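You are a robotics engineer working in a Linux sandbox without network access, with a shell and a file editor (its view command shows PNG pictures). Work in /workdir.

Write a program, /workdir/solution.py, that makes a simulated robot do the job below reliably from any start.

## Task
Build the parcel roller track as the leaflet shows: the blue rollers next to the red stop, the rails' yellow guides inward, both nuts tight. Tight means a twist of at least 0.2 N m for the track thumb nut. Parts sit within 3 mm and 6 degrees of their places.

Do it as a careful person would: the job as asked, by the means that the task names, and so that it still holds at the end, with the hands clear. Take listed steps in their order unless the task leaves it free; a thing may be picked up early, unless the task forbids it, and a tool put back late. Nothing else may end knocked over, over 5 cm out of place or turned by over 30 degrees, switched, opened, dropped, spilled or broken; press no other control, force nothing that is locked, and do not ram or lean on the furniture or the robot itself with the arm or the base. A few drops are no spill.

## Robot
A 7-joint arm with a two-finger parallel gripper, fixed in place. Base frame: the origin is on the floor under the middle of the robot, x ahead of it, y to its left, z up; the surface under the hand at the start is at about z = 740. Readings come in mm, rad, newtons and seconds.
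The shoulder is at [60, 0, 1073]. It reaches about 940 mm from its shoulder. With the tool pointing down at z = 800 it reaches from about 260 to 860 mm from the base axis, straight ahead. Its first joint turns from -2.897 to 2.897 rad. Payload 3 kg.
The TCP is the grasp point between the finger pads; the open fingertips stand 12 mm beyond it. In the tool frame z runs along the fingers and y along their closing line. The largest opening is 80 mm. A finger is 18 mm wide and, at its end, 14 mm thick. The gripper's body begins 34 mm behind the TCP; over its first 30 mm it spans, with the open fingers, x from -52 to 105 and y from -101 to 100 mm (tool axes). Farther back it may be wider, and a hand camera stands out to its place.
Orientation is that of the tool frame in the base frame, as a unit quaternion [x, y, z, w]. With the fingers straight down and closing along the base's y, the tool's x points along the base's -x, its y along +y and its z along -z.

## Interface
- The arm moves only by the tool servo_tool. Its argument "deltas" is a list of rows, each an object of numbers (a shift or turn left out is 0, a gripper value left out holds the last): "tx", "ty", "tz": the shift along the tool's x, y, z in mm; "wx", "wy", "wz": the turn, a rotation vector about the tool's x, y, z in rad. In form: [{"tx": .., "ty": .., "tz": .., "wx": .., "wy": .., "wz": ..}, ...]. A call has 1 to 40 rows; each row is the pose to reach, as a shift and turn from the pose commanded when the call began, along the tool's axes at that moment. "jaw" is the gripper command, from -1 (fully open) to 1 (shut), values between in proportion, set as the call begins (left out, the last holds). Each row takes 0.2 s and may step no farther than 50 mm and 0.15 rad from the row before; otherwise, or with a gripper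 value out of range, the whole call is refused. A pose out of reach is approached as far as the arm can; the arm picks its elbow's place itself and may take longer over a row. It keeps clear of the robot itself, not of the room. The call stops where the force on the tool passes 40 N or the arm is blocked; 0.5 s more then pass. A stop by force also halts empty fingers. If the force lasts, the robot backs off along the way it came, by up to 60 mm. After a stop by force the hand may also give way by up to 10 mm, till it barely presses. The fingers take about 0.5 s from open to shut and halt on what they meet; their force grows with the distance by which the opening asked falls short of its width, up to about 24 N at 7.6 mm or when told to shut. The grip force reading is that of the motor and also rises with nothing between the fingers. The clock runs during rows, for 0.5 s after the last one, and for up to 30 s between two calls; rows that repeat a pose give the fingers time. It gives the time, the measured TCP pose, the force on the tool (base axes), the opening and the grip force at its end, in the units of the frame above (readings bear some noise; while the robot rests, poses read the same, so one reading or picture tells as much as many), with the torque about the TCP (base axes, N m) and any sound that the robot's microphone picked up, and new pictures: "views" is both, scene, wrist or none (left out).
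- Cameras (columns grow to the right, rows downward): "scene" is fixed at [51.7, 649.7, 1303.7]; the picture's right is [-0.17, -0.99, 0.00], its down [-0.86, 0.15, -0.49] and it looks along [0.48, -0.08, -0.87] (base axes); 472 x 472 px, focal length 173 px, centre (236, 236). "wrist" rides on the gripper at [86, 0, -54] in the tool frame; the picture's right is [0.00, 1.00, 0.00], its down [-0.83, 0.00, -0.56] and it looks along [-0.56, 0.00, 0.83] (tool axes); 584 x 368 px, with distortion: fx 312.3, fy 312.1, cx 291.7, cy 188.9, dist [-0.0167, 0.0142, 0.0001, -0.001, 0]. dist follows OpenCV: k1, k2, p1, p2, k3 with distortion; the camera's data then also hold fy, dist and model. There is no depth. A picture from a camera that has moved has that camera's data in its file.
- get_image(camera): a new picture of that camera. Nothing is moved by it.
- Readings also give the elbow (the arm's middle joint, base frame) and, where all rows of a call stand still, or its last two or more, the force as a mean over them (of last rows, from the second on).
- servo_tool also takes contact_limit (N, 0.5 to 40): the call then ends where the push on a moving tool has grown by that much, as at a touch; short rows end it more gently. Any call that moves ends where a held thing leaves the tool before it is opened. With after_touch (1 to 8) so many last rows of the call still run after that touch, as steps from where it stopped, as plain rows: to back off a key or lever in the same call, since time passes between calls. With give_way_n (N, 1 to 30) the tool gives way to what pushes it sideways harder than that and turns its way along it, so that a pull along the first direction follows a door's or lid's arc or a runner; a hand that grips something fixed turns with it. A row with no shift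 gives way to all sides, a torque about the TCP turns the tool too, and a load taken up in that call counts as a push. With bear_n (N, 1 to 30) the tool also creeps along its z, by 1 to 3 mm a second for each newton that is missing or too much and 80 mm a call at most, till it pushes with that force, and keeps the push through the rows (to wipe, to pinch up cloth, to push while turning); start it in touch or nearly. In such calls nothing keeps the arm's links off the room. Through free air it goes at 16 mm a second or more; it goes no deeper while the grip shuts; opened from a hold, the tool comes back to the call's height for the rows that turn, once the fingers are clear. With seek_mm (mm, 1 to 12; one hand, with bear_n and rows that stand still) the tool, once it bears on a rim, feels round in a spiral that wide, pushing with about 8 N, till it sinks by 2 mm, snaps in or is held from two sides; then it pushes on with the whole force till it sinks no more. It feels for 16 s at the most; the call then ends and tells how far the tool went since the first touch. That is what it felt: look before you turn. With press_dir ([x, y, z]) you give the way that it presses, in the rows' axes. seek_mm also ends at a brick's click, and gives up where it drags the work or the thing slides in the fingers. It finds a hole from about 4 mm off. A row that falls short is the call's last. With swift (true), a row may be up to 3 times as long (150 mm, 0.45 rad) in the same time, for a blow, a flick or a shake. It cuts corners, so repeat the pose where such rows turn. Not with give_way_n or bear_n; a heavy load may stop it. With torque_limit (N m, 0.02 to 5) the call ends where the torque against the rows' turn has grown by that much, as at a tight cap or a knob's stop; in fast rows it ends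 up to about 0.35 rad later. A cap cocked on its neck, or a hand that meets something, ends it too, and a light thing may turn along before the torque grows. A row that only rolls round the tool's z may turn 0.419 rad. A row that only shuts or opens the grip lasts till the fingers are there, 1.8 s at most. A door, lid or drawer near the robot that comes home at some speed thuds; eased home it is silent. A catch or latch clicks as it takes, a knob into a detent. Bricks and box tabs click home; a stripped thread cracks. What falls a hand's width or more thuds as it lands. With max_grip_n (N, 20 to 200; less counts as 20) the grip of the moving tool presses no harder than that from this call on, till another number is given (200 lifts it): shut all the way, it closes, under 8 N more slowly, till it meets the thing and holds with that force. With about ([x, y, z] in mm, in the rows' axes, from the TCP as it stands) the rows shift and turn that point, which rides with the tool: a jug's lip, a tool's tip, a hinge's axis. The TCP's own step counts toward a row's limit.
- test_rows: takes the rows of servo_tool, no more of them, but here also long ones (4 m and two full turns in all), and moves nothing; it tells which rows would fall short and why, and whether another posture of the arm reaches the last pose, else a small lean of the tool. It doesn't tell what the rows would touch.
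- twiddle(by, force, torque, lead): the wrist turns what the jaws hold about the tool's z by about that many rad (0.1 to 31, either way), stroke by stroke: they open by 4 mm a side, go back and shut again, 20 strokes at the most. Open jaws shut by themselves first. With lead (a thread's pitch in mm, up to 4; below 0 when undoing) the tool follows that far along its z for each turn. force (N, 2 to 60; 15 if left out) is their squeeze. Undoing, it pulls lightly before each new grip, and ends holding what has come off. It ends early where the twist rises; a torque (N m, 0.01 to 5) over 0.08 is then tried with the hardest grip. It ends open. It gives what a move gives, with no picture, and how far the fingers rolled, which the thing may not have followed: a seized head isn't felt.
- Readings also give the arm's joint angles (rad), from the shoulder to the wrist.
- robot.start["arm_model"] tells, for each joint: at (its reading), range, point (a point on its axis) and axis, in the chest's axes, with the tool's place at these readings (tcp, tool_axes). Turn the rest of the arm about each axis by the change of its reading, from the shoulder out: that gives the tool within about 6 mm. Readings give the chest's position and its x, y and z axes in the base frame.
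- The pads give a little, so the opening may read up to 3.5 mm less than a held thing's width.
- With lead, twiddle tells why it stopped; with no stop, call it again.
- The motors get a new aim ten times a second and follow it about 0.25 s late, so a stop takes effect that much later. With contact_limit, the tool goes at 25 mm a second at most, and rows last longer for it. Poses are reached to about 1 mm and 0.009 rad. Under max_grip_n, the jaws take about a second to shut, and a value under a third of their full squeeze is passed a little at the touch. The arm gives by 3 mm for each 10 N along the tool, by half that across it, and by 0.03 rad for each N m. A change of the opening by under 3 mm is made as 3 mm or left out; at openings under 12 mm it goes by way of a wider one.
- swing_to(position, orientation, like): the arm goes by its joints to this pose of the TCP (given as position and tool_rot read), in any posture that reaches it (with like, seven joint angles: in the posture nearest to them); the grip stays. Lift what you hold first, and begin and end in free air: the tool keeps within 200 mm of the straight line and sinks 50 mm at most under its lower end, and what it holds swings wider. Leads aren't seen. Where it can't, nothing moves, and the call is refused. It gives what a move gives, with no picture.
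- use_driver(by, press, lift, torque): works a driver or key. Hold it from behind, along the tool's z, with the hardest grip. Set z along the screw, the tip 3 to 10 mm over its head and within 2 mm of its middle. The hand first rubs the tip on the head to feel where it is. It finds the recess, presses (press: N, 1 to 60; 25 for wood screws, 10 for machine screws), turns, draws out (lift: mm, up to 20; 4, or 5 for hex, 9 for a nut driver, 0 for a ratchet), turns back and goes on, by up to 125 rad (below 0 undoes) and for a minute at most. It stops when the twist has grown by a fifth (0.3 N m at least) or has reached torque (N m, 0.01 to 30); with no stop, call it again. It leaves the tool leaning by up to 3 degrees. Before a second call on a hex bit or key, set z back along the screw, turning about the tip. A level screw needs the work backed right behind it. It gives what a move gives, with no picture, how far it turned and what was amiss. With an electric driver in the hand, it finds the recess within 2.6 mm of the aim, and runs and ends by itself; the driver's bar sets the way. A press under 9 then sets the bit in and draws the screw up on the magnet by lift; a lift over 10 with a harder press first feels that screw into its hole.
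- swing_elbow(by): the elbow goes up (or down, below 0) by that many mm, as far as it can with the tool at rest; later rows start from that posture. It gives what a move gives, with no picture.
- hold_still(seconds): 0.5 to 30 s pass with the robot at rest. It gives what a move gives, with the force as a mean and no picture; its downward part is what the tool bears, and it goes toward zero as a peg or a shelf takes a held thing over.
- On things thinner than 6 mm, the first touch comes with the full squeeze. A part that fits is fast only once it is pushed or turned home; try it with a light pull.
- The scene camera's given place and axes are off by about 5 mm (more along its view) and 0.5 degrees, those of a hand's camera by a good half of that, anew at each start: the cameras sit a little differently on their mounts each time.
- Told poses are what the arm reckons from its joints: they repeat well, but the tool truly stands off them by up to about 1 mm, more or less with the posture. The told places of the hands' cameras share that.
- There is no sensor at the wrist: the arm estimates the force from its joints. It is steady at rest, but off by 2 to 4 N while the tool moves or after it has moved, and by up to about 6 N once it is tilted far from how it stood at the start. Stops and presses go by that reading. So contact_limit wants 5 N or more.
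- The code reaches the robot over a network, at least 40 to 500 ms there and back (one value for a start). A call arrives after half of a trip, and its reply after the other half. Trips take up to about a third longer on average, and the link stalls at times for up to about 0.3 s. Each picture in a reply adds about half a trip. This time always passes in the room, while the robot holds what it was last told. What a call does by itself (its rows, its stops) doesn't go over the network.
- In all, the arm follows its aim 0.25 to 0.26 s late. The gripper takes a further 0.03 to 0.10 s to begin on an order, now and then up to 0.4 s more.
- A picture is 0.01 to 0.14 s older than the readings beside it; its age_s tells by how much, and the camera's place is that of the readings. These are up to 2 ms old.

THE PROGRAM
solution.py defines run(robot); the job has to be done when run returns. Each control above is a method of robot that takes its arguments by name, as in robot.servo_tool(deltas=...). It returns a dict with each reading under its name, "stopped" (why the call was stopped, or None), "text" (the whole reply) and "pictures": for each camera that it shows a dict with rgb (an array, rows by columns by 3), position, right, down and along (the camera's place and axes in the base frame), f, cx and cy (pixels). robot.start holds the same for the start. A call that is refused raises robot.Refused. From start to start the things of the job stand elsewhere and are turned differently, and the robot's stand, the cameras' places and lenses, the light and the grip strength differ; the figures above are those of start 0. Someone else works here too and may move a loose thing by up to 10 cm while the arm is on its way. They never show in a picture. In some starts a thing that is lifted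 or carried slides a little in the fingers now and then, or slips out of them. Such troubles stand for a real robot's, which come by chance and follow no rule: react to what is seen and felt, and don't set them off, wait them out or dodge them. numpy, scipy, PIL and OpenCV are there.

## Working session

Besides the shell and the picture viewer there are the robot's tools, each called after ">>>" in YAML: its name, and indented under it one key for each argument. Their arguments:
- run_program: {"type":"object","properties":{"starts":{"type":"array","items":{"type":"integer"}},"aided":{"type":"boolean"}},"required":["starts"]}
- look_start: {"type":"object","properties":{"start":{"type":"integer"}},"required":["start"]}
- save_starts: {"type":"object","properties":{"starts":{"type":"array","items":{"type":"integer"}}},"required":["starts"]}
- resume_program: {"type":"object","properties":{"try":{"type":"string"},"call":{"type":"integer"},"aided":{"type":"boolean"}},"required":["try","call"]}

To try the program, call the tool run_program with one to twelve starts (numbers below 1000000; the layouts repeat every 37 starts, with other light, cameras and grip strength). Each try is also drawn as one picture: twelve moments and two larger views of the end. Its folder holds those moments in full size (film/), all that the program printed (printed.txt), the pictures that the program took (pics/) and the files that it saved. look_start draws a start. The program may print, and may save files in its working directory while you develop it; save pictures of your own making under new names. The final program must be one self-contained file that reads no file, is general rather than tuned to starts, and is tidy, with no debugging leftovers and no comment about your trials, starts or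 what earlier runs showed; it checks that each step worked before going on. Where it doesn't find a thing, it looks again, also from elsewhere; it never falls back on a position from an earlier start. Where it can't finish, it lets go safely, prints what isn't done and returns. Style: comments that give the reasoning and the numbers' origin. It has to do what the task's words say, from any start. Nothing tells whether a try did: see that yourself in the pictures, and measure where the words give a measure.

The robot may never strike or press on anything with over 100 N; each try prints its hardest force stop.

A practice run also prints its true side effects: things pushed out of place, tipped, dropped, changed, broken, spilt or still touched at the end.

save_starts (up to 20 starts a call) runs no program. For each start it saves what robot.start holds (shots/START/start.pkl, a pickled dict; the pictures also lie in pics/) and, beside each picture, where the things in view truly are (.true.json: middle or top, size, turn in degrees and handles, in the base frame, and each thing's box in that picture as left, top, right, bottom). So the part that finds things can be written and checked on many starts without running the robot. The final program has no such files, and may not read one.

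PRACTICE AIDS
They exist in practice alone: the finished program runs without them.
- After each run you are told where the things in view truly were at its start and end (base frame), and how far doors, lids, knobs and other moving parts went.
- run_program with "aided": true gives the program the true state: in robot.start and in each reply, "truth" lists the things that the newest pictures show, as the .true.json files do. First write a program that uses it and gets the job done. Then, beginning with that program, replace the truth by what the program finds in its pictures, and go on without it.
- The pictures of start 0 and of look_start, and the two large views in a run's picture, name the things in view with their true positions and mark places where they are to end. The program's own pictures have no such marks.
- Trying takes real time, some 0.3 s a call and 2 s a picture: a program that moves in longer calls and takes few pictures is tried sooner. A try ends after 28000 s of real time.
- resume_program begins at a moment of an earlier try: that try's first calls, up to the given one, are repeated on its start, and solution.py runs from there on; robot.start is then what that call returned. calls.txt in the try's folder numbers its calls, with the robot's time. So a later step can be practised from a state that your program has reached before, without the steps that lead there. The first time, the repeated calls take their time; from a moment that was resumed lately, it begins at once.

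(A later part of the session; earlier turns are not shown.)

>>> run_program:
  starts: [132,135,136,137,138,139,140,141,142,143,144,145]

```text
start 132: the program ran to its end; ended at 1066 s after 342 calls; force stops 0; side effects: none; picture: runs/032_start132/film.png
truly, at the start (base frame, mm): track frame middle [351.0, 572.0, 769.0], turned -40.0 degrees; bearing block middle [315.0, 271.0, 751.0], turned -53.0 degrees; bearing block middle [344.0, 291.0, 751.0], turned -68.0 degrees; bearing block middle [372.0, 362.0, 751.0], turned -54.0 degrees; bearing block middle [417.0, 335.0, 751.0], turned -47.0 degrees; bearing block middle [547.0, 290.0, 751.0], turned -10.0 degrees; bearing block middle [426.0, 369.0, 751.0], turned -61.0 degrees; bearing block middle [453.0, 302.0, 751.0], turned -31.0 degrees; bearing block middle [501.0, 280.0, 751.0], turned -24.0 degrees; bearing block middle [462.0, 428.0, 751.0], turned -42.0 degrees; steel roller middle [113.0, 739.0, 759.0], turned 40.0 degrees; steel roller middle [156.0, 774.0, 759.0], turned 40.0 degrees; steel roller middle [243.0, 846.0, 759.0], turned 40.0 degrees; blue brake roller middle [70.0, 703.0, 759.0], turned 40.0 degrees; blue brake roller middle [199.0, 810.0, 759.0], turned 40.0 degrees; guide rail middle [209.0, 411.0, 751.0], turned -37.0 degrees
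truly, at the end (base frame, mm): track frame middle [350.0, 571.0, 769.0], turned -41.0 degrees; bearing block middle [429.0, 588.0, 771.0], turned -40.0 degrees; bearing block middle [354.0, 652.0, 771.0], turned -41.0 degrees; bearing block middle [315.0, 684.0, 771.0], turned -41.0 degrees; bearing block middle [391.0, 620.0, 771.0], turned -41.0 degrees; steel roller middle [349.0, 571.0, 777.0], turned -41.0 degrees; steel roller middle [312.0, 604.0, 777.0], turned -41.0 degrees; steel roller middle [275.0, 636.0, 777.0], turned 139.0 degrees; blue brake roller middle [388.0, 539.0, 777.0], turned -40.0 degrees; blue brake roller middle [427.0, 507.0, 777.0], turned -41.0 degrees; guide rail middle [302.0, 516.0, 793.0], turned 140.0 degrees; guide rail middle [395.0, 626.0, 793.0], turned -41.0 degrees; red end stop middle [448.0, 487.0, 777.0], turned 140.0 degrees; track thumb nut middle [298.0, 510.0, 802.0], turned -27.0 degrees; track thumb nut middle [402.0, 632.0, 802.0], turned -63.0 degrees; ribbed board middle [154.0, 773.0, 745.0], turned -50.0 degrees
block at 0 in the near wall: the part slipped out of the fingers
The track is built and both nuts are tight.

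start 135: the program ran to its end; ended at 1144 s after 384 calls; force stops 0; side effects: none; picture: runs/032_start135/film.png
truly, at the start (base frame, mm): track frame middle [346.0, 577.0, 769.0], turned -49.0 degrees; bearing block middle [359.0, 290.0, 751.0], turned -37.0 degrees; bearing block middle [402.0, 276.0, 751.0], turned -30.0 degrees; bearing block middle [436.0, 199.0, 751.0], turned -69.0 degrees; bearing block middle [360.0, 352.0, 751.0], turned -26.0 degrees; bearing block middle [417.0, 316.0, 751.0], turned -44.0 degrees; bearing block middle [367.0, 227.0, 751.0], turned -52.0 degrees; bearing block middle [424.0, 407.0, 751.0], turned -77.0 degrees; bearing block middle [559.0, 401.0, 751.0], turned -54.0 degrees; bearing block middle [490.0, 331.0, 751.0], turned -81.0 degrees; bearing block middle [540.0, 511.0, 751.0], turned -30.0 degrees; steel roller middle [39.0, 690.0, 759.0], turned 59.0 degrees; steel roller middle [68.0, 738.0, 759.0], turned 59.0 degrees; steel roller middle [125.0, 834.0, 759.0], turned 59.0 degrees; blue brake roller middle [10.0, 642.0, 759.0], turned 59.0 degrees; blue brake roller middle [96.0, 786.0, 759.0], turned 59.0 degrees
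truly, at the end (base frame, mm): track frame middle [346.0, 577.0, 769.0], turned -49.0 degrees; bearing block middle [329.0, 694.0, 771.0], turned -49.0 degrees; bearing block middle [427.0, 581.0, 771.0], turned -49.0 degrees; bearing block middle [362.0, 656.0, 771.0], turned -49.0 degrees; bearing block middle [394.0, 619.0, 771.0], turned -49.0 degrees; steel roller middle [346.0, 578.0, 777.0], turned -49.0 degrees; steel roller middle [314.0, 615.0, 777.0], turned -49.0 degrees; steel roller middle [281.0, 653.0, 777.0], turned -49.0 degrees; blue brake roller middle [378.0, 539.0, 777.0], turned -49.0 degrees; blue brake roller middle [411.0, 501.0, 777.0], turned -49.0 degrees; guide rail middle [292.0, 530.0, 793.0], turned 131.0 degrees; guide rail middle [401.0, 625.0, 793.0], turned -49.0 degrees; track thumb nut middle [407.0, 629.0, 802.0], turned -22.0 degrees; track thumb nut middle [286.0, 524.0, 802.0], turned -130.0 degrees; track leaflet middle [515.0, 761.0, 873.0], turned -43.0 degrees; ribbed board middle [68.0, 739.0, 745.0], turned -31.0 degrees
block at -50 in the far wall: the part slipped out of the fingers
block at 50 in the near wall: the part slipped out of the fingers
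block at 50 in the near wall: the arm fell short of a pose
steel roller at -50: the part slipped out of the fingers
The track is built and both nuts are tight.

start 136: the program ran to its end; ended at 1079 s after 344 calls; force stops 0; side effects: none; picture: runs/032_start136/film.png
truly, at the start (base frame, mm): track frame middle [343.0, 625.0, 769.0], turned -46.0 degrees; bearing block middle [328.0, 314.0, 751.0], turned -19.0 degrees; bearing block middle [308.0, 280.0, 751.0], turned -55.0 degrees; bearing block middle [368.0, 299.0, 751.0], turned -48.0 degrees; bearing block middle [428.0, 443.0, 751.0], turned -44.0 degrees; bearing block middle [338.0, 255.0, 751.0], turned -63.0 degrees; bearing block middle [579.0, 277.0, 751.0], turned -49.0 degrees; bearing block middle [537.0, 458.0, 751.0], turned -34.0 degrees; bearing block middle [538.0, 346.0, 751.0], turned -20.0 degrees; bearing block middle [423.0, 290.0, 751.0], turned -12.0 degrees; bearing block middle [380.0, 360.0, 751.0], turned -57.0 degrees; steel roller middle [54.0, 716.0, 759.0], turned 40.0 degrees; steel roller middle [97.0, 752.0, 759.0], turned 40.0 degrees; steel roller middle [184.0, 823.0, 759.0], turned 40.0 degrees; blue brake roller middle [11.0, 680.0, 759.0], turned 40.0 degrees; blue brake roller middle [140.0, 787.0, 759.0], turned 40.0 degrees
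truly, at the end (base frame, mm): track frame middle [343.0, 625.0, 769.0], turned -46.0 degrees; bearing block middle [424.0, 634.0, 771.0], turned -46.0 degrees; bearing block middle [389.0, 670.0, 771.0], turned -46.0 degrees; bearing block middle [354.0, 706.0, 771.0], turned -46.0 degrees; bearing block middle [319.0, 741.0, 771.0], turned 134.0 degrees; steel roller middle [343.0, 625.0, 777.0], turned -46.0 degrees; steel roller middle [309.0, 661.0, 777.0], turned -46.0 degrees; steel roller middle [273.0, 695.0, 777.0], turned -46.0 degrees; blue brake roller middle [378.0, 589.0, 777.0], turned -46.0 degrees; guide rail middle [291.0, 575.0, 793.0], turned 134.0 degrees; guide rail middle [394.0, 675.0, 793.0], turned -46.0 degrees; red end stop middle [433.0, 532.0, 777.0], turned 134.0 degrees; track thumb nut middle [286.0, 569.0, 802.0], turned -9.0 degrees; track thumb nut middle [400.0, 681.0, 802.0], turned -21.0 degrees; ribbed board middle [96.0, 751.0, 745.0], turned -50.0 degrees; track leaflet middle [532.0, 797.0, 873.0], turned -42.0 degrees
block at -100 in the far wall: things are no longer where they were
steel roller at -100: the part slipped out of the fingers
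The track is built and both nuts are tight.

start 137: the program ran to its end; ended at 1053 s after 328 calls; force stops 0; side effects: none; picture: runs/032_start137/film.png
truly, at the start (base frame, mm): track frame middle [355.0, 565.0, 769.0], turned -48.0 degrees; bearing block middle [322.0, 313.0, 751.0], turned -24.0 degrees; bearing block middle [358.0, 267.0, 751.0], turned -31.0 degrees; bearing block middle [392.0, 208.0, 751.0], turned -24.0 degrees; bearing block middle [375.0, 336.0, 751.0], turned -52.0 degrees; bearing block middle [404.0, 278.0, 751.0], turned -22.0 degrees; bearing block middle [537.0, 248.0, 751.0], turned -76.0 degrees; bearing block middle [425.0, 358.0, 751.0], turned -36.0 degrees; bearing block middle [472.0, 337.0, 751.0], turned -57.0 degrees; bearing block middle [579.0, 366.0, 751.0], turned -23.0 degrees; bearing block middle [446.0, 410.0, 751.0], turned -35.0 degrees; steel roller middle [73.0, 750.0, 759.0], turned 17.0 degrees; steel roller middle [127.0, 766.0, 759.0], turned 17.0 degrees; steel roller middle [234.0, 799.0, 759.0], turned 17.0 degrees; blue brake roller middle [20.0, 733.0, 759.0], turned 17.0 degrees; blue brake roller middle [180.0, 782.0, 759.0], turned 17.0 degrees
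truly, at the end (base frame, mm): track frame middle [355.0, 565.0, 769.0], turned -48.0 degrees; bearing block middle [336.0, 683.0, 771.0], turned -48.0 degrees; bearing block middle [437.0, 571.0, 771.0], turned -48.0 degrees; bearing block middle [404.0, 608.0, 771.0], turned -49.0 degrees; bearing block middle [370.0, 645.0, 771.0], turned -48.0 degrees; steel roller middle [356.0, 565.0, 777.0], turned -49.0 degrees; steel roller middle [323.0, 603.0, 777.0], turned -48.0 degrees; steel roller middle [289.0, 640.0, 777.0], turned -48.0 degrees; blue brake roller middle [388.0, 529.0, 777.0], turned -49.0 degrees; guide rail middle [408.0, 613.0, 793.0], turned -48.0 degrees; guide rail middle [301.0, 518.0, 793.0], turned 132.0 degrees; track thumb nut middle [415.0, 619.0, 802.0], turned -19.0 degrees; track thumb nut middle [296.0, 512.0, 802.0], turned -145.0 degrees; track leaflet middle [562.0, 743.0, 873.0], turned -43.0 degrees; ribbed board middle [128.0, 766.0, 745.0], turned -73.0 degrees
far rail: things are no longer where they were
The track is built and both nuts are tight.

start 138: the program ran to its end; ended at 1080 s after 339 calls; force stops 0; side effects: none; picture: runs/032_start138/film.png
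truly, at the start (base frame, mm): track frame middle [377.0, 599.0, 769.0], turned -47.0 degrees; bearing block middle [332.0, 319.0, 751.0], turned -51.0 degrees; bearing block middle [363.0, 263.0, 751.0], turned -22.0 degrees; bearing block middle [471.0, 212.0, 751.0], turned -64.0 degrees; bearing block middle [489.0, 386.0, 751.0], turned -30.0 degrees; bearing block middle [372.0, 379.0, 751.0], turned -76.0 degrees; bearing block middle [397.0, 305.0, 751.0], turned -64.0 degrees; bearing block middle [430.0, 409.0, 751.0], turned -30.0 degrees; bearing block middle [533.0, 388.0, 751.0], turned -57.0 degrees; bearing block middle [421.0, 231.0, 751.0], turned -68.0 degrees; bearing block middle [419.0, 347.0, 751.0], turned -58.0 degrees; steel roller middle [57.0, 686.0, 759.0], turned 58.0 degrees; steel roller middle [87.0, 733.0, 759.0], turned 58.0 degrees; steel roller middle [146.0, 828.0, 759.0], turned 58.0 degrees; blue brake roller middle [27.0, 639.0, 759.0], turned 58.0 degrees; blue brake roller middle [116.0, 781.0, 759.0], turned 58.0 degrees
truly, at the end (base frame, mm): track frame middle [377.0, 599.0, 769.0], turned -47.0 degrees; bearing block middle [355.0, 715.0, 771.0], turned -47.0 degrees; bearing block middle [458.0, 606.0, 771.0], turned -47.0 degrees; bearing block middle [389.0, 679.0, 771.0], turned -47.0 degrees; bearing block middle [423.0, 642.0, 771.0], turned -47.0 degrees; steel roller middle [377.0, 599.0, 777.0], turned -47.0 degrees; steel roller middle [342.0, 635.0, 777.0], turned -47.0 degrees; steel roller middle [309.0, 671.0, 777.0], turned -47.0 degrees; blue brake roller middle [410.0, 562.0, 777.0], turned -47.0 degrees; guide rail middle [325.0, 550.0, 793.0], turned 133.0 degrees; guide rail middle [429.0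, 648.0, 793.0], turned -47.0 degrees; track thumb nut middle [318.0, 544.0, 802.0], turned 17.0 degrees; track thumb nut middle [435.0, 653.0, 802.0], turned -76.0 degrees; track leaflet middle [583.0, 731.0, 873.0], turned -39.0 degrees; ribbed board middle [87.0, 734.0, 745.0], turned -32.0 degrees
block at -100 in the near wall: things are no longer where they were
The track is built and both nuts are tight.

start 139: the program ran to its end; ended at 1050 s after 338 calls; force stops 0; side effects: none; picture: runs/032_start139/film.png
truly, at the start (base frame, mm): track frame middle [367.0, 619.0, 769.0], turned -53.0 degrees; bearing block middle [337.0, 270.0, 751.0], turned -6.0 degrees; bearing block middle [401.0, 224.0, 751.0], turned -38.0 degrees; bearing block middle [322.0, 333.0, 751.0], turned -51.0 degrees; bearing block middle [375.0, 311.0, 751.0], turned -69.0 degrees; bearing block middle [448.0, 246.0, 751.0], turned -53.0 degrees; bearing block middle [513.0, 417.0, 751.0], turned -59.0 degrees; bearing block middle [504.0, 482.0, 751.0], turned -30.0 degrees; bearing block middle [463.0, 407.0, 751.0], turned -29.0 degrees; steel roller middle [67.0, 720.0, 759.0], turned 46.0 degrees; steel roller middle [106.0, 760.0, 759.0], turned 46.0 degrees; steel roller middle [183.0, 841.0, 759.0], turned 46.0 degrees; blue brake roller middle [28.0, 680.0, 759.0], turned 46.0 degrees; blue brake roller middle [144.0, 801.0, 759.0], turned 46.0 degrees; guide rail middle [136.0, 495.0, 751.0], turned -47.0 degrees; guide rail middle [237.0, 518.0, 751.0], turned -54.0 degrees
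truly, at the end (base frame, mm): track frame middle [367.0, 619.0, 769.0], turned -53.0 degrees; bearing block middle [448.0, 618.0, 771.0], turned -53.0 degrees; bearing block middle [417.0, 658.0, 771.0], turned -53.0 degrees; bearing block middle [357.0, 737.0, 771.0], turned 127.0 degrees; bearing block middle [387.0, 698.0, 771.0], turned -53.0 degrees; steel roller middle [366.0, 619.0, 777.0], turned -53.0 degrees; steel roller middle [336.0, 660.0, 777.0], turned -53.0 degrees; steel roller middle [307.0, 698.0, 777.0], turned -53.0 degrees; blue brake roller middle [396.0, 580.0, 777.0], turned -53.0 degrees; guide rail middle [424.0, 663.0, 793.0], turned -53.0 degrees; guide rail middle [309.0, 575.0, 793.0], turned 127.0 degrees; red end stop middle [445.0, 516.0, 777.0], turned 127.0 degrees; track thumb nut middle [430.0, 667.0, 802.0], turned -78.0 degrees; track thumb nut middle [303.0, 571.0, 802.0], turned -101.0 degrees; ribbed board middle [105.0, 761.0, 745.0], turned -44.0 degrees; track leaflet middle [587.0, 767.0, 873.0], turned -45.0 degrees
block at 0 in the far wall: the part slipped out of the fingers
The track is built and both nuts are tight.

start 140: the program ran to its end; ended at 1022 s after 321 calls; force stops 0; side effects: none; picture: runs/032_start140/film.png
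truly, at the start (base frame, mm): track frame middle [701.0, 151.0, 769.0], turned -93.0 degrees; bearing block middle [421.0, -62.0, 751.0], turned -113.0 degrees; bearing block middle [451.0, -2.0, 751.0], turned -86.0 degrees; bearing block middle [462.0, -110.0, 751.0], turned -117.0 degrees; bearing block middle [616.0, -106.0, 751.0], turned -114.0 degrees; bearing block middle [509.0, -28.0, 751.0], turned -79.0 degrees; bearing block middle [503.0, -152.0, 751.0], turned -64.0 degrees; bearing block middle [587.0, -49.0, 751.0], turned -81.0 degrees; bearing block middle [676.0, -25.0, 751.0], turned -108.0 degrees; bearing block middle [469.0, -44.0, 751.0], turned -112.0 degrees; bearing block middle [633.0, -44.0, 751.0], turned -96.0 degrees; steel roller middle [537.0, 446.0, 759.0], turned -16.0 degrees; steel roller middle [590.0, 430.0, 759.0], turned -16.0 degrees; steel roller middle [698.0, 399.0, 759.0], turned -16.0 degrees; blue brake roller middle [483.0, 462.0, 759.0], turned -16.0 degrees; blue brake roller middle [644.0, 415.0, 759.0], turned -16.0 degrees
truly, at the end (base frame, mm): track frame middle [700.0, 150.0, 769.0], turned -93.0 degrees; bearing block middle [765.0, 147.0, 771.0], turned -93.0 degrees; bearing block middle [761.0, 97.0, 771.0], turned -93.0 degrees; bearing block middle [767.0, 197.0, 771.0], turned -93.0 degrees; bearing block middle [770.0, 247.0, 771.0], turned -93.0 degrees; steel roller middle [700.0, 151.0, 777.0], turned -93.0 degrees; steel roller middle [704.0, 201.0, 777.0], turned -93.0 degrees; steel roller middle [706.0, 251.0, 777.0], turned -93.0 degrees; blue brake roller middle [697.0, 100.0, 777.0], turned -93.0 degrees; blue brake roller middle [695.0, 50.0, 777.0], turned -93.0 degrees; guide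 rail middle [628.0, 155.0, 793.0], turned 87.0 degrees; guide rail middle [772.0, 146.0, 793.0], turned -93.0 degrees; red end stop middle [694.0, 21.0, 777.0], turned 87.0 degrees; track thumb nut middle [621.0, 155.0, 802.0], turned -83.0 degrees; track thumb nut middle [780.0, 146.0, 802.0], turned -79.0 degrees; track leaflet middle [934.0, 228.0, 873.0], turned -90.0 degrees
The track is built and both nuts are tight.

start 141: the program ran to its end; ended at 948 s after 328 calls; force stops 0; side effects: none; picture: runs/032_start141/film.png
truly, at the start (base frame, mm): track frame middle [362.0, 591.0, 769.0], turned -44.0 degrees; bearing block middle [325.0, 279.0, 751.0], turned -17.0 degrees; bearing block middle [292.0, 304.0, 751.0], turned -72.0 degrees; bearing block middle [401.0, 251.0, 751.0], turned -37.0 degrees; bearing block middle [410.0, 350.0, 751.0], turned -39.0 degrees; bearing block middle [339.0, 325.0, 751.0], turned -43.0 degrees; bearing block middle [459.0, 238.0, 751.0], turned -31.0 degrees; bearing block middle [484.0, 379.0, 751.0], turned -70.0 degrees; bearing block middle [384.0, 303.0, 751.0], turned -56.0 degrees; bearing block middle [533.0, 416.0, 751.0], turned -13.0 degrees; bearing block middle [366.0, 422.0, 751.0], turned -47.0 degrees; steel roller middle [39.0, 724.0, 759.0], turned 36.0 degrees; steel roller middle [85.0, 757.0, 759.0], turned 36.0 degrees; steel roller middle [175.0, 823.0, 759.0], turned 36.0 degrees; blue brake roller middle [-6.0, 691.0, 759.0], turned 36.0 degrees; blue brake roller middle [130.0, 790.0, 759.0], turned 36.0 degrees
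truly, at the end (base frame, mm): track frame middle [362.0, 590.0, 769.0], turned -45.0 degrees; bearing block middle [443.0, 601.0, 771.0], turned -45.0 degrees; bearing block middle [372.0, 671.0, 771.0], turned -45.0 degrees; bearing block middle [407.0, 636.0, 771.0], turned -45.0 degrees; bearing block middle [336.0, 706.0, 771.0], turned -45.0 degrees; steel roller middle [362.0, 591.0, 777.0], turned -45.0 degrees; steel roller middle [328.0, 625.0, 777.0], turned -45.0 degrees; steel roller middle [292.0, 660.0, 777.0], turned -45.0 degrees; blue brake roller middle [398.0, 555.0, 777.0], turned -45.0 degrees; blue brake roller middle [434.0, 520.0, 777.0], turned -44.0 degrees; guide rail middle [412.0, 642.0, 793.0], turned -45.0 degrees; guide rail middle [312.0, 539.0, 793.0], turned 135.0 degrees; track thumb nut middle [306.0, 533.0, 802.0], turned -7.0 degrees; track thumb nut middle [418.0, 647.0, 802.0], turned -44.0 degrees; track leaflet middle [459.0, 840.0, 873.0], turned -53.0 degrees; ribbed board middle [84.0, 756.0, 745.0], turned -54.0 degrees
The track is built and both nuts are tight.

start 142: the program ran to its end; ended at 1005 s after 319 calls; force stops 0; side effects: none; picture: runs/032_start142/film.png
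truly, at the start (base frame, mm): track frame middle [386.0, 591.0, 769.0], turned -46.0 degrees; bearing block middle [339.0, 337.0, 751.0], turned -45.0 degrees; bearing block middle [397.0, 260.0, 751.0], turned -64.0 degrees; bearing block middle [553.0, 284.0, 751.0], turned -39.0 degrees; bearing block middle [337.0, 290.0, 751.0], turned -25.0 degrees; bearing block middle [477.0, 375.0, 751.0], turned -37.0 degrees; bearing block middle [429.0, 237.0, 751.0], turned -36.0 degrees; bearing block middle [519.0, 382.0, 751.0], turned -51.0 degrees; bearing block middle [428.0, 348.0, 751.0], turned -51.0 degrees; bearing block middle [423.0, 294.0, 751.0], turned -41.0 degrees; bearing block middle [472.0, 424.0, 751.0], turned -25.0 degrees; steel roller middle [48.0, 722.0, 759.0], turned 21.0 degrees; steel roller middle [101.0, 742.0, 759.0], turned 21.0 degrees; steel roller middle [206.0, 781.0, 759.0], turned 21.0 degrees; blue brake roller middle [-4.0, 703.0, 759.0], turned 21.0 degrees; blue brake roller middle [153.0, 762.0, 759.0], turned 21.0 degrees
truly, at the end (base frame, mm): track frame middle [386.0, 590.0, 769.0], turned -46.0 degrees; bearing block middle [397.0, 671.0, 771.0], turned -46.0 degrees; bearing block middle [467.0, 599.0, 771.0], turned -46.0 degrees; bearing block middle [432.0, 635.0, 771.0], turned -46.0 degrees; bearing block middle [363.0, 706.0, 771.0], turned 134.0 degrees; steel roller middle [386.0, 590.0, 777.0], turned -46.0 degrees; steel roller middle [352.0, 627.0, 777.0], turned -46.0 degrees; steel roller middle [317.0, 663.0, 777.0], turned -46.0 degrees; blue brake roller middle [421.0, 555.0, 777.0], turned -46.0 degrees; blue brake roller middle [456.0, 519.0, 777.0], turned -46.0 degrees; guide rail middle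 [334.0, 541.0, 793.0], turned 134.0 degrees; guide rail middle [438.0, 641.0, 793.0], turned -46.0 degrees; red end stop middle [476.0, 498.0, 777.0], turned 134.0 degrees; track thumb nut middle [328.0, 535.0, 802.0], turned -29.0 degrees; track thumb nut middle [444.0, 646.0, 802.0], turned -72.0 degrees; track leaflet middle [579.0, 714.0, 873.0], turned -46.0 degrees
block at -50 in the near wall: the part slipped out of the fingers
The track is built and both nuts are tight.

start 143: the program ran to its end; ended at 981 s after 308 calls; force stops 0; side effects: none; picture: runs/032_start143/film.png
truly, at the start (base frame, mm): track frame middle [333.0, 593.0, 769.0], turned -48.0 degrees; bearing block middle [310.0, 281.0, 751.0], turned -9.0 degrees; bearing block middle [381.0, 293.0, 751.0], turned -82.0 degrees; bearing block middle [492.0, 204.0, 751.0], turned -45.0 degrees; bearing block middle [314.0, 341.0, 751.0], turned -65.0 degrees; bearing block middle [433.0, 299.0, 751.0], turned -43.0 degrees; bearing block middle [424.0, 406.0, 751.0], turned -23.0 degrees; bearing block middle [455.0, 322.0, 751.0], turned -16.0 degrees; bearing block middle [492.0, 473.0, 751.0], turned -64.0 degrees; steel roller middle [92.0, 720.0, 759.0], turned 42.0 degrees; steel roller middle [133.0, 758.0, 759.0], turned 42.0 degrees; steel roller middle [216.0, 834.0, 759.0], turned 42.0 degrees; blue brake roller middle [50.0, 683.0, 759.0], turned 42.0 degrees; blue brake roller middle [175.0, 796.0, 759.0], turned 42.0 degrees; guide rail middle [146.0, 453.0, 751.0], turned -42.0 degrees; guide rail middle [219.0, 499.0, 751.0], turned -48.0 degrees
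truly, at the end (base frame, mm): track frame middle [333.0, 592.0, 769.0], turned -48.0 degrees; bearing block middle [381.0, 635.0, 771.0], turned -48.0 degrees; bearing block middle [313.0, 709.0, 771.0], turned 132.0 degrees; bearing block middle [415.0, 598.0, 771.0], turned -48.0 degrees; bearing block middle [347.0, 672.0, 771.0], turned -48.0 degrees; steel roller middle [334.0, 592.0, 777.0], turned -48.0 degrees; steel roller middle [300.0, 630.0, 777.0], turned -48.0 degrees; steel roller middle [266.0, 667.0, 777.0], turned -48.0 degrees; blue brake roller middle [367.0, 555.0, 777.0], turned -48.0 degrees; guide rail middle [280.0, 544.0, 793.0], turned 132.0 degrees; guide rail middle [386.0, 640.0, 793.0], turned -48.0 degrees; red end stop middle [420.0, 496.0, 777.0], turned 132.0 degrees; track thumb nut middle [393.0, 646.0, 802.0], turned -38.0 degrees; track thumb nut middle [274.0, 538.0, 802.0], turned -64.0 degrees; ribbed board middle [132.0, 757.0, 745.0], turned -48.0 degrees; track leaflet middle [526.0, 775.0, 873.0], turned -34.0 degrees
The track is built and both nuts are tight.

start 144: the program ran to its end; ended at 998 s after 320 calls; force stops 0; side effects: none; picture: runs/032_start144/film.png
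truly, at the start (base frame, mm): track frame middle [327.0, 598.0, 769.0], turned -44.0 degrees; bearing block middle [331.0, 329.0, 751.0], turned -50.0 degrees; bearing block middle [389.0, 410.0, 751.0], turned -52.0 degrees; bearing block middle [499.0, 197.0, 751.0], turned -22.0 degrees; bearing block middle [371.0, 311.0, 751.0], turned -50.0 degrees; bearing block middle [307.0, 300.0, 751.0], turned -14.0 degrees; bearing block middle [512.0, 234.0, 751.0], turned -10.0 degrees; bearing block middle [452.0, 386.0, 751.0], turned -33.0 degrees; bearing block middle [375.0, 374.0, 751.0], turned -25.0 degrees; bearing block middle [437.0, 230.0, 751.0], turned -31.0 degrees; bearing block middle [466.0, 440.0, 751.0], turned -49.0 degrees; steel roller middle [50.0, 690.0, 759.0], turned 40.0 degrees; steel roller middle [93.0, 725.0, 759.0], turned 40.0 degrees; steel roller middle [179.0, 797.0, 759.0], turned 40.0 degrees; blue brake roller middle [7.0, 654.0, 759.0], turned 40.0 degrees; blue brake roller middle [136.0, 761.0, 759.0], turned 40.0 degrees
truly, at the end (base frame, mm): track frame middle [326.0, 597.0, 769.0], turned -44.0 degrees; bearing block middle [335.0, 679.0, 771.0], turned -44.0 degrees; bearing block middle [371.0, 644.0, 771.0], turned -44.0 degrees; bearing block middle [407.0, 609.0, 771.0], turned -44.0 degrees; bearing block middle [299.0, 713.0, 771.0], turned -44.0 degrees; steel roller middle [326.0, 598.0, 777.0], turned -44.0 degrees; steel roller middle [289.0, 632.0, 777.0], turned -44.0 degrees; steel roller middle [254.0, 666.0, 777.0], turned -44.0 degrees; blue brake roller middle [363.0, 562.0, 777.0], turned -44.0 degrees; guide rail middle [277.0, 545.0, 793.0], turned 136.0 degrees; guide rail middle [377.0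, 650.0, 793.0], turned -44.0 degrees; track thumb nut middle [382.0, 655.0, 802.0], turned -102.0 degrees; track thumb nut middle [271.0, 540.0, 802.0], turned -65.0 degrees; ribbed board middle [94.0, 726.0, 745.0], turned -50.0 degrees; track leaflet middle [599.0, 683.0, 873.0], turned -48.0 degrees
The track is built and both nuts are tight.

start 145: the program ran to its end; ended at 1036 s after 320 calls; force stops 0; side effects: none; picture: runs/032_start145/film.png
truly, at the start (base frame, mm): track frame middle [380.0, 616.0, 769.0], turned -44.0 degrees; bearing block middle [322.0, 408.0, 751.0], turned -15.0 degrees; bearing block middle [383.0, 286.0, 751.0], turned -60.0 degrees; bearing block middle [483.0, 202.0, 751.0], turned -22.0 degrees; bearing block middle [400.0, 410.0, 751.0], turned -69.0 degrees; bearing block middle [386.0, 342.0, 751.0], turned -55.0 degrees; bearing block middle [427.0, 232.0, 751.0], turned -56.0 degrees; bearing block middle [311.0, 372.0, 751.0], turned -31.0 degrees; bearing block middle [431.0, 351.0, 751.0], turned -14.0 degrees; bearing block middle [509.0, 397.0, 751.0], turned -77.0 degrees; bearing block middle [440.0, 420.0, 751.0], turned -40.0 degrees; steel roller middle [63.0, 640.0, 759.0], turned 59.0 degrees; steel roller middle [91.0, 688.0, 759.0], turned 59.0 degrees; steel roller middle [149.0, 784.0, 759.0], turned 59.0 degrees; blue brake roller middle [34.0, 592.0, 759.0], turned 59.0 degrees; blue brake roller middle [120.0, 736.0, 759.0], turned 59.0 degrees
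truly, at the end (base frame, mm): track frame middle [379.0, 615.0, 769.0], turned -44.0 degrees; bearing block middle [387.0, 696.0, 771.0], turned -43.0 degrees; bearing block middle [423.0, 662.0, 771.0], turned -44.0 degrees; bearing block middle [460.0, 627.0, 771.0], turned -44.0 degrees; bearing block middle [351.0, 730.0, 771.0], turned -44.0 degrees; steel roller middle [380.0, 615.0, 777.0], turned -44.0 degrees; steel roller middle [343.0, 649.0, 777.0], turned -43.0 degrees; steel roller middle [307.0, 683.0, 777.0], turned -44.0 degrees; blue brake roller middle [416.0, 582.0, 777.0], turned -44.0 degrees; blue brake roller middle [452.0, 547.0, 777.0], turned -44.0 degrees; guide rail middle [330.0, 564.0, 793.0], turned 136.0 degrees; guide rail middle [429.0, 668.0, 793.0], turned -43.0 degrees; red end stop middle [474.0, 526.0, 777.0], turned 137.0 degrees; track thumb nut middle [324.0, 557.0, 802.0], turned -13.0 degrees; track thumb nut middle [435.0, 673.0, 802.0], turned -99.0 degrees; track leaflet middle [588.0, 738.0, 873.0], turned -47.0 degrees
The track is built and both nuts are tight.
```

```bash
cd /workdir; grep -n "TROUBLE\|DROP" runs/032_start135/log.txt; awk '/block at 50 in the near wall/,/block at 100 in the near/' runs/032_start135/log.txt | cut -c1-240 | head -50
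```

```text
40:  DROP block [178.01 -55.80 49.46]
107:  DROP block [213.49 -171.96 48.50]
120:  TROUBLE the arm fell short of a pose
171:  DROP steel roller [-284.81 -101.10 51.14]
block at 50 in the near wall 269.50 78
  plan cost 2.60 [225.86 -178.83 10.70] -> [50.00 -64.00 20.00] width 20 leans (10 10) yaws (8 -21) room 6.39 2.71 80
[p36]  hover [0.44 0.14 0.00] 1.96 ()
  shut None 19.00 [0.10 0.54 -0.21]
   stop: stopped in row 4: the held thing left the tool; the commanded pose is  ()
  DROP block [213.49 -171.96 48.50]
[p37][p38][p39]  hunt block 0 [213.49 -171.96 19.37] 82
  new block [224.69 -179.17 10.71] up [-0.00 -0.00 1.00] 0.85 ((0.81 1.00 0.00 1.00) (0.90 1.00 0.00 1.00) (0.85 1.00 0.00 1.00))
  plan cost 2.56 [264.82 -154.53 10.70] -> [50.00 -64.00 20.00] width 20 leans (10 10) yaws (21 -21) room 7.66 2.71 95
[p40]  hover [0.29 0.43 0.00] 2.01 ()
  shut None 19.00 [0.13 -0.21 0.41]
[p41]  in hand NONE 0.45
  frame [-0.02 -0.46 -0.04] -0.16 0.77 127
   stop: stopped in row 2: the force on the tool changed by as much as was aske ()
  blocked 9.00 [-2.30 0.10 0.30]
  press 7.70 [6.00 -10.90 28.20]
  down [1.89 2.45 5.70] [10.70 -4.40 9.80]
   SHORT [331.41 498.75 804.10] [5.81 -1.55 3.70] 0.42 [0.88 0.57 0.19 2.01 -0.05 0.74 0.38]
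  TROUBLE the arm fell short of a pose
[p42]  in hand [-4.23 -0.10 3.38] [-0.23 17.58 0.82] 0.68
  press 0.22 [-0.70 0.60 0.00]
[p43][p44][p45]  hunt block 0 [264.95 -152.98 19.40] 96
  new block [268.34 -159.76 10.69] up [0.00 0.00 1.00] 0.90 ((0.84 1.00 0.00 1.00) (0.89 1.00 0.00 1.00) (0.97 1.00 0.00 1.00))
  plan cost 2.83 [278.91 -212.12 10.74] -> [50.00 -64.00 20.00] width 20 leans (10 10) yaws (2 -21) room 12.00 2.71 105
[p46]  hover [-0.38 -0.09 0.00] 1.92 ()
  shut None 19.00 [0.08 0.33 -0.31]
[p47]  in hand [0.04 -0.02 0.90] [0.33 -0.16 -0.45] 0.92
  frame [0.15 -0.07 0.04] 0.11 0.90 131
  press 1.87 [-2.00 0.00 4.50]
  down [-0.52 0.41 -0.03] [-1.40 0.40 2.80]
[p48]  inspect 0.97 ((0.97 1.35 0.00 0.82))
  off seat [-0.42 -0.28 0.00] 0.02
block at -100 in the near wall 398.80 106
  plan cost 4.87 [268.00 -160.10 10.65] -> [-100.00 -64.00 20.00] width 20 leans (10 10) yaws (21 146) room 8.80 2.57 108
   test_rows every row is in reach
[p49]  hover [0.08 0.00 0.00] 1.99 ()
  shut None 19.00 [0.13 -0.25 0.04]
[p50]  in hand [-0.04 -0.11 0.52] [-0.25 0.14 -0.18] 0.84
  frame [-0.04 0.16 -0.04] -0.05 0.83 105
  press 1.87 [-0.70 0.10 2.50]
  down [0.31 0.23 -0.03] [-0.60 1.00 0.50]
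[p51]  inspect 0.98 ((0.99 1.35 0.00 0.82))
  off seat [0.17 0.46 0.00] 0.68
block at 100 in the near wall 420.80 108
```

View /workdir/runs/032_start135/film.png

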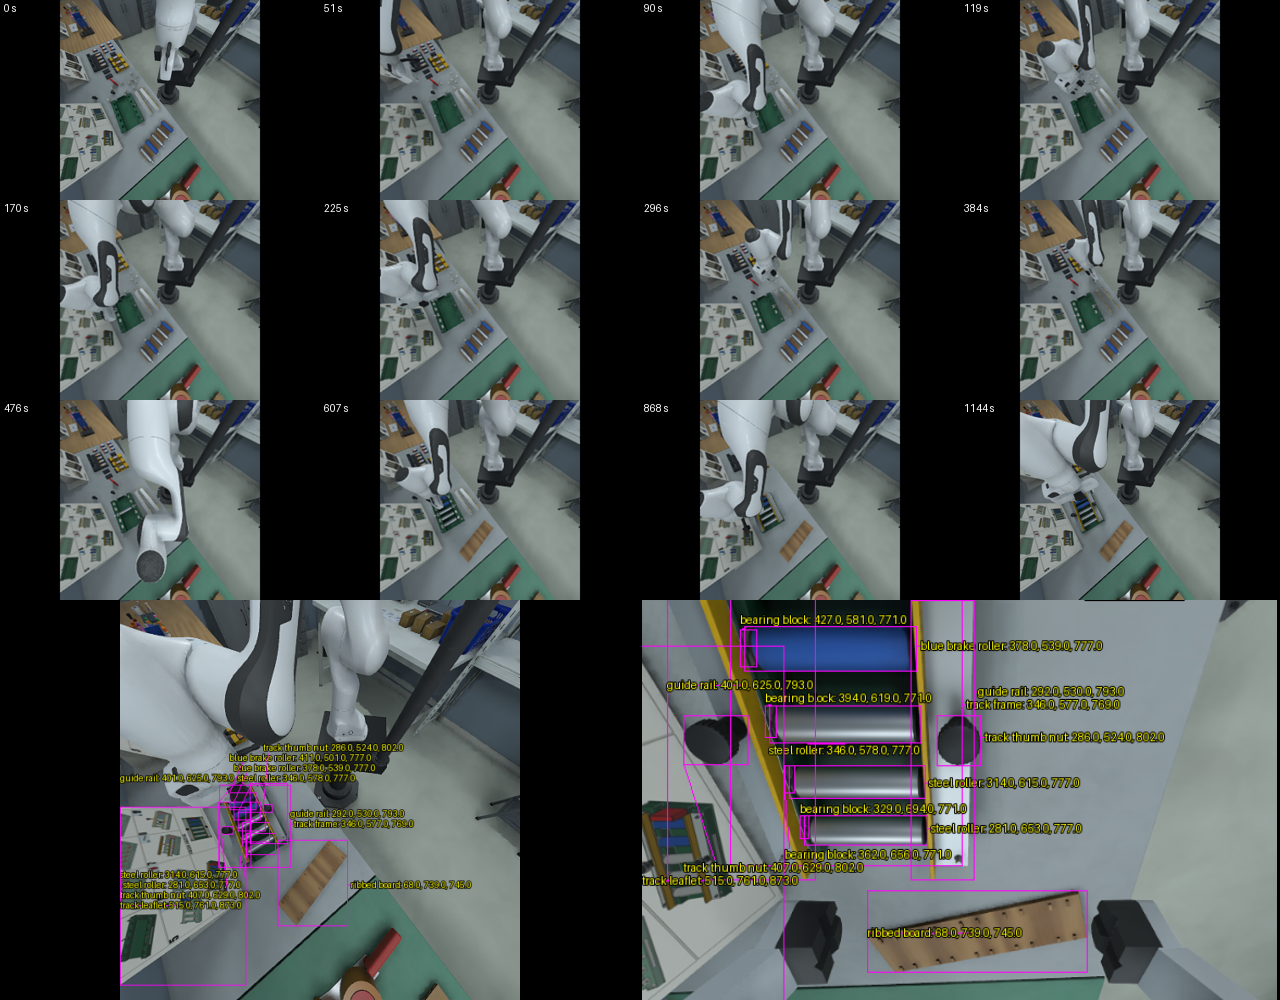

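```bash
cd /workdir; cat src/s5_arm.py; grep -n "" runs/032_start135/calls.txt | sed -n 120,150p | cut -c1-260
```

```text
# ---------------------------------------------------------------- the arm

class Trouble(Exception):
    """A step went wrong in a way that another try may mend."""


class Slipped(Trouble):
    """The part is no longer between the fingers."""


class GiveUp(Exception):
    """The job can't be finished."""


DOWN = np.diag([-1.0, 1.0, -1.0])         # fingers down, the camera looking along +x
NEAREST = 290.0                           # the elbow is at its end with the tool about 240 from the shoulder's axis
MOST_LEAN = 56 * DEG                      # beyond that the hand's body comes down among the parts


def facing(yaw, pitch=0.0):
    """Tool axes with the camera looking along this heading; pitch raises the view."""
    return turn(Z * yaw) @ turn(-Y * pitch) @ DOWN


def backed(tool, by):
    return shifted(tool, -tool[:3, 2] * by)


def lean_of(tool):
    return angle_between(-Z, tool[:3, 2])


def turn_between(a, b):
    return norm(turn_vector(a[:3, :3].T @ b[:3, :3]))


class Arm:
    """Moves the tool through poses in the base frame and keeps the latest readings."""

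    def __init__(self, robot):
        self.robot = robot
        self.reply = robot.start
        self.shoulder = np.add(robot.start["chest position"], robot.start["arm_model"]["point"][1])
        self.gripping = 0.0               # the width of what the jaws hold

    @property
    def pose(self):
        return tool_pose(self.reply)

    @property
    def width(self):
        return self.reply["width"]

    def bearing(self, place):
        return heading(place - self.shoulder)

    def within_reach(self, pose):
        """The pose, moved outward if the arm would have to fold up for it."""
        outward = (pose[:3, 3] - self.shoulder) * (1, 1, 0)
        return shifted(pose, unit(outward) * max(0, NEAREST - norm(outward)))

    def split(self, pose):
        """A pose as seven numbers that can be blended: place, lean and yaw. The yaw is counted
        the way the last joint can turn: from 119 degrees right of the arm's bearing to 209 left."""
        lean = unit(np.array([pose[1, 2], -pose[0, 2], 0])) * lean_of(pose)
        yaw = heading(-turn(-lean) @ pose[:3, 0])
        middle = self.bearing(pose[:3, 3]) + 45 * DEG
        return np.r_[pose[:3, 3], lean, middle + wrapped(yaw - middle)]

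    def strain(self, pose):
        """How awkward a pose is for the arm: about 1 for a lean of 15 degrees, infinite out of reach.
        By the arm's model, upper arm and forearm are 327 and 393 long, and the last joint lies 88
        aside of the wrist and 207 behind the TCP."""
        lean, along = lean_of(pose), pose[:3, 2]
        outward = pose[:3, 3] - 207 * along - self.shoulder
        aside = unit(outward - (outward @ along) * along)
        wrist = outward - 88 * aside
        stretch = norm(wrist)
        if lean > MOST_LEAN or not 200 < stretch < 714:
            return np.inf
        # Leaning outward unbends the wrist, which flips round once it is straight.
        at_wrist = np.arccos((393 ** 2 + stretch ** 2 - 327 ** 2) / (2 * 393 * stretch))
        bend = (np.arctan2(wrist @ aside, wrist @ along) - at_wrist) / DEG - 12
        # Leaning sideways swings the elbow out, and uses up some of the last joint's range.
        swing = abs(np.arcsin(np.cross(aside, along)[2])) / DEG
        yaw = (self.split(pose)[6] - self.bearing(pose[:3, 3])) / DEG
        if bend < 5:
            return np.inf
        return ((lean / (15 * DEG)) ** 2 + (max(0, stretch - 702) / 8) ** 2 + (max(0, 25 - bend) / 6) ** 2
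                + (swing / 25) ** 2 + abs(yaw) / 300 + (max(0, abs(yaw - 45) + swing / 2 - 150) / 10) ** 2)

    def between(self, start, goal, stride=45.0, swing=0.12):
        """Poses from start to goal in steps that the servo takes (50 mm and 0.15 rad at most)."""
        a, b = self.split(start), self.split(goal)
        steps = int(np.ceil(max(norm((b - a)[:3]) / stride, norm((b - a)[3:]) / swing, 1e-3)))
        blends = (a + (b - a) * k / steps for k in range(1, steps + 1))
        return [pose_of(each[:3], turn(each[3:6]) @ facing(each[6])) for each in blends]

    def through(self, goals, *steps):
        return [pose for a, b in zip([self.pose, *goals], goals) for pose in self.between(a, b, *steps)]

    def rows(self, poses):
        back = inverse(self.pose)         # rows count from the commanded pose: the same, unless the tool presses
        rows, swing = [], np.zeros(3)
        for step in (back @ pose for pose in poses):
            short = turn_vector(step[:3, :3])         # past half a turn, the long way round is meant
            swing = min((short, short - 2 * np.pi * unit(short)), key=lambda way: norm(way - swing))
            rows.append(dict(zip(("tx", "ty", "tz", "wx", "wy", "wz"), map(float, [*step[:3, 3], *swing]))))
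        return rows

    def reaches(self, *goals):
        """Asks the robot whether the arm gets through these poses."""
        reply = self.robot.test_rows(deltas=self.rows(self.through(goals, 300, 0.6)))
        note("   test_rows", reply["text"][:150])  #D
        return not re.search(r"short: row \d", reply["text"])

    def servo(self, poses, opening=None, **options):
        """One call through these poses. Returns why it was stopped, or None."""
        if opening is not None:
            options["jaw"] = float(np.clip(1 - opening / 40, -1, 1))
            self.gripping = 0.0
        self.reply = self.robot.servo_tool(deltas=self.rows(poses), **options)
        if self.reply["stopped"] or "reach" in self.reply["text"]: note("   stop:", (self.reply["stopped"] or "")[:70], [l[:120] for l in self.reply["text"].split("\n") if "reach" in l or "sound" in l or "heard" in l])  #D
        if self.width < self.gripping / 2:
            self.gripping = 0.0
            raise Slipped("the part slipped out of the fingers")
        return self.reply["stopped"]

    def go(self, *goals, stride=45.0, picture=False, **options):
        """Straight through the goals. Returns why it was stopped, or None."""
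        poses = self.through(goals, stride)
        if picture:                       # the arm lags by 0.25 s and a picture by 0.14 s: let it come to rest
            poses.append(poses[-1])
        while poses:
            # A call takes 40 rows, and a rotation vector under half a turn.
            number = next((k for k, pose in enumerate(poses) if k == 40 or turn_between(self.pose, pose) > 2.8), len(poses))
            now, poses = poses[:number], poses[number:]
            stopped = self.servo(now, views="wrist" if picture and not poses else "none", **options)
            if stopped:
                return stopped
            if poses:
                if norm((now[-1] - self.pose)[:3, 3]) > 10 or turn_between(now[-1], self.pose) > 0.1:
                    return "the arm fell short of a pose"
                poses[:1] = self.between(self.pose, poses[0], stride)
        return None

    def move(self, *goals, **options):
        """The same through free air, where the tool has to arrive."""
        stopped = self.go(*goals, **options)
        if stopped or norm((goals[-1] - self.pose)[:3, 3]) > 5 or turn_between(goals[-1], self.pose) > 3 * DEG:
            note("   SHORT", goals[-1][:3, 3], (goals[-1] - self.pose)[:3, 3], turn_between(goals[-1], self.pose) / DEG, np.array(self.reply["joint angles"]))  #D
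            raise Trouble(stopped or "the arm fell short of a pose")

    def settle(self, goal, tolerance):
        """The joints stick by up to a millimetre; repeat the correction until the tool is this close sideways."""
        for _ in range(8):
            off = (goal - self.pose)[:3, 3]
            if norm(off[:2]) < tolerance and abs(off[2]) < 1.5 and turn_between(goal, self.pose) < tolerance * DEG:
                return
            self.move(goal)

    def sink(self, height, **options):
        return self.go(shifted(self.pose, Z * (height - self.pose[2, 3])), stride=5, **options)

    def press(self, height):
        """Aims the tool straight down at this height. The arm gives by 0.3 mm a newton, so where
        something is in the way it stays above; returns where, and takes the load off again."""
        stopped = self.sink(height)
        reached = self.pose[2, 3]
        note("  press", reached - height, np.array(self.reply["contact_force"]))  #D
        if reached > height + 0.7 and not stopped:
            self.go(shifted(self.pose, Z * (reached - height)))
        return reached

    def untwist(self):
        """On the way round the base the first and third joints turn against each other, until one of
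        them is at its end. With the elbow up and over the shoulder, the arm can undo that on the spot."""
        try:
            self.reply = self.robot.swing_elbow(by=400)
            joints = np.array(self.reply["joint angles"])
            note("  untwist", joints)  #D
            joints[:3], joints[4] = (self.bearing(self.pose[:3, 3]), 0, 0), 0
            self.reply = self.robot.swing_to(position=self.reply["position"], orientation=self.reply["tool_rot"],
                                             like=joints.tolist())
            note("  untwisted", np.array(self.reply["joint angles"]), self.reply["stopped"])  #D
        except self.robot.Refused as refusal:
            print(f"The arm stays in its posture: {refusal}")

    def jaws(self, opening):
        self.servo([self.pose], opening=opening)

    def screw(self, torque):
        """A minute of turning what is between the fingers clockwise, along a thread of 1 mm (M6).
        Returns how far the fingers rolled, and the twist at which that ended (0 if it didn't)."""
        self.reply = self.robot.twiddle(by=25, force=15, torque=torque, lead=1.0)
        stopped = self.reply["stopped"] or ""
        note("  twiddle", self.reply["fingers rolled"], self.reply["strokes"], stopped, np.array(self.reply["position"]), [l for l in self.reply["text"].split("\n") if "sound" in l or "crack" in l])  #D
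        slipping = re.search(r"at about ([\d.]+) N m", stopped)
        twist = torque if "torque asked for" in stopped else float(slipping[1]) if slipping else 0.0
        return self.reply["fingers rolled"], twist


120:120 322.7 s servo_tool
121:121 323.6 s servo_tool
122:122 324.4 s servo_tool
123:123 325.2 s servo_tool
124:124 326.4 s servo_tool
125:125 343.6 s servo_tool
126:126 344.5 s servo_tool
127:127 345.3 s servo_tool
128:128 346.5 s servo_tool
129:129 350.3 s servo_tool
130:130 351.2 s servo_tool
131:131 352.0 s servo_tool
132:132 352.9 s servo_tool
133:133 353.9 s servo_tool
134:134 359.1 s servo_tool
135:135 363.5 s servo_tool
136:136 368.6 s servo_tool
137:137 382.6 s servo_tool
138:138 384.4 s servo_tool
139:139 385.6 s servo_tool
140:140 386.6 s servo_tool
141:141 390.8 s servo_tool
142:142 391.6 s servo_tool
143:143 392.4 s servo_tool
144:144 393.2 s servo_tool
145:145 393.9 s servo_tool
146:146 394.9 s servo_tool
147:147 395.9 s servo_tool
148:148 396.6 s servo_tool
149:149 397.6 s servo_tool
150:150 398.8 s servo_tool
```

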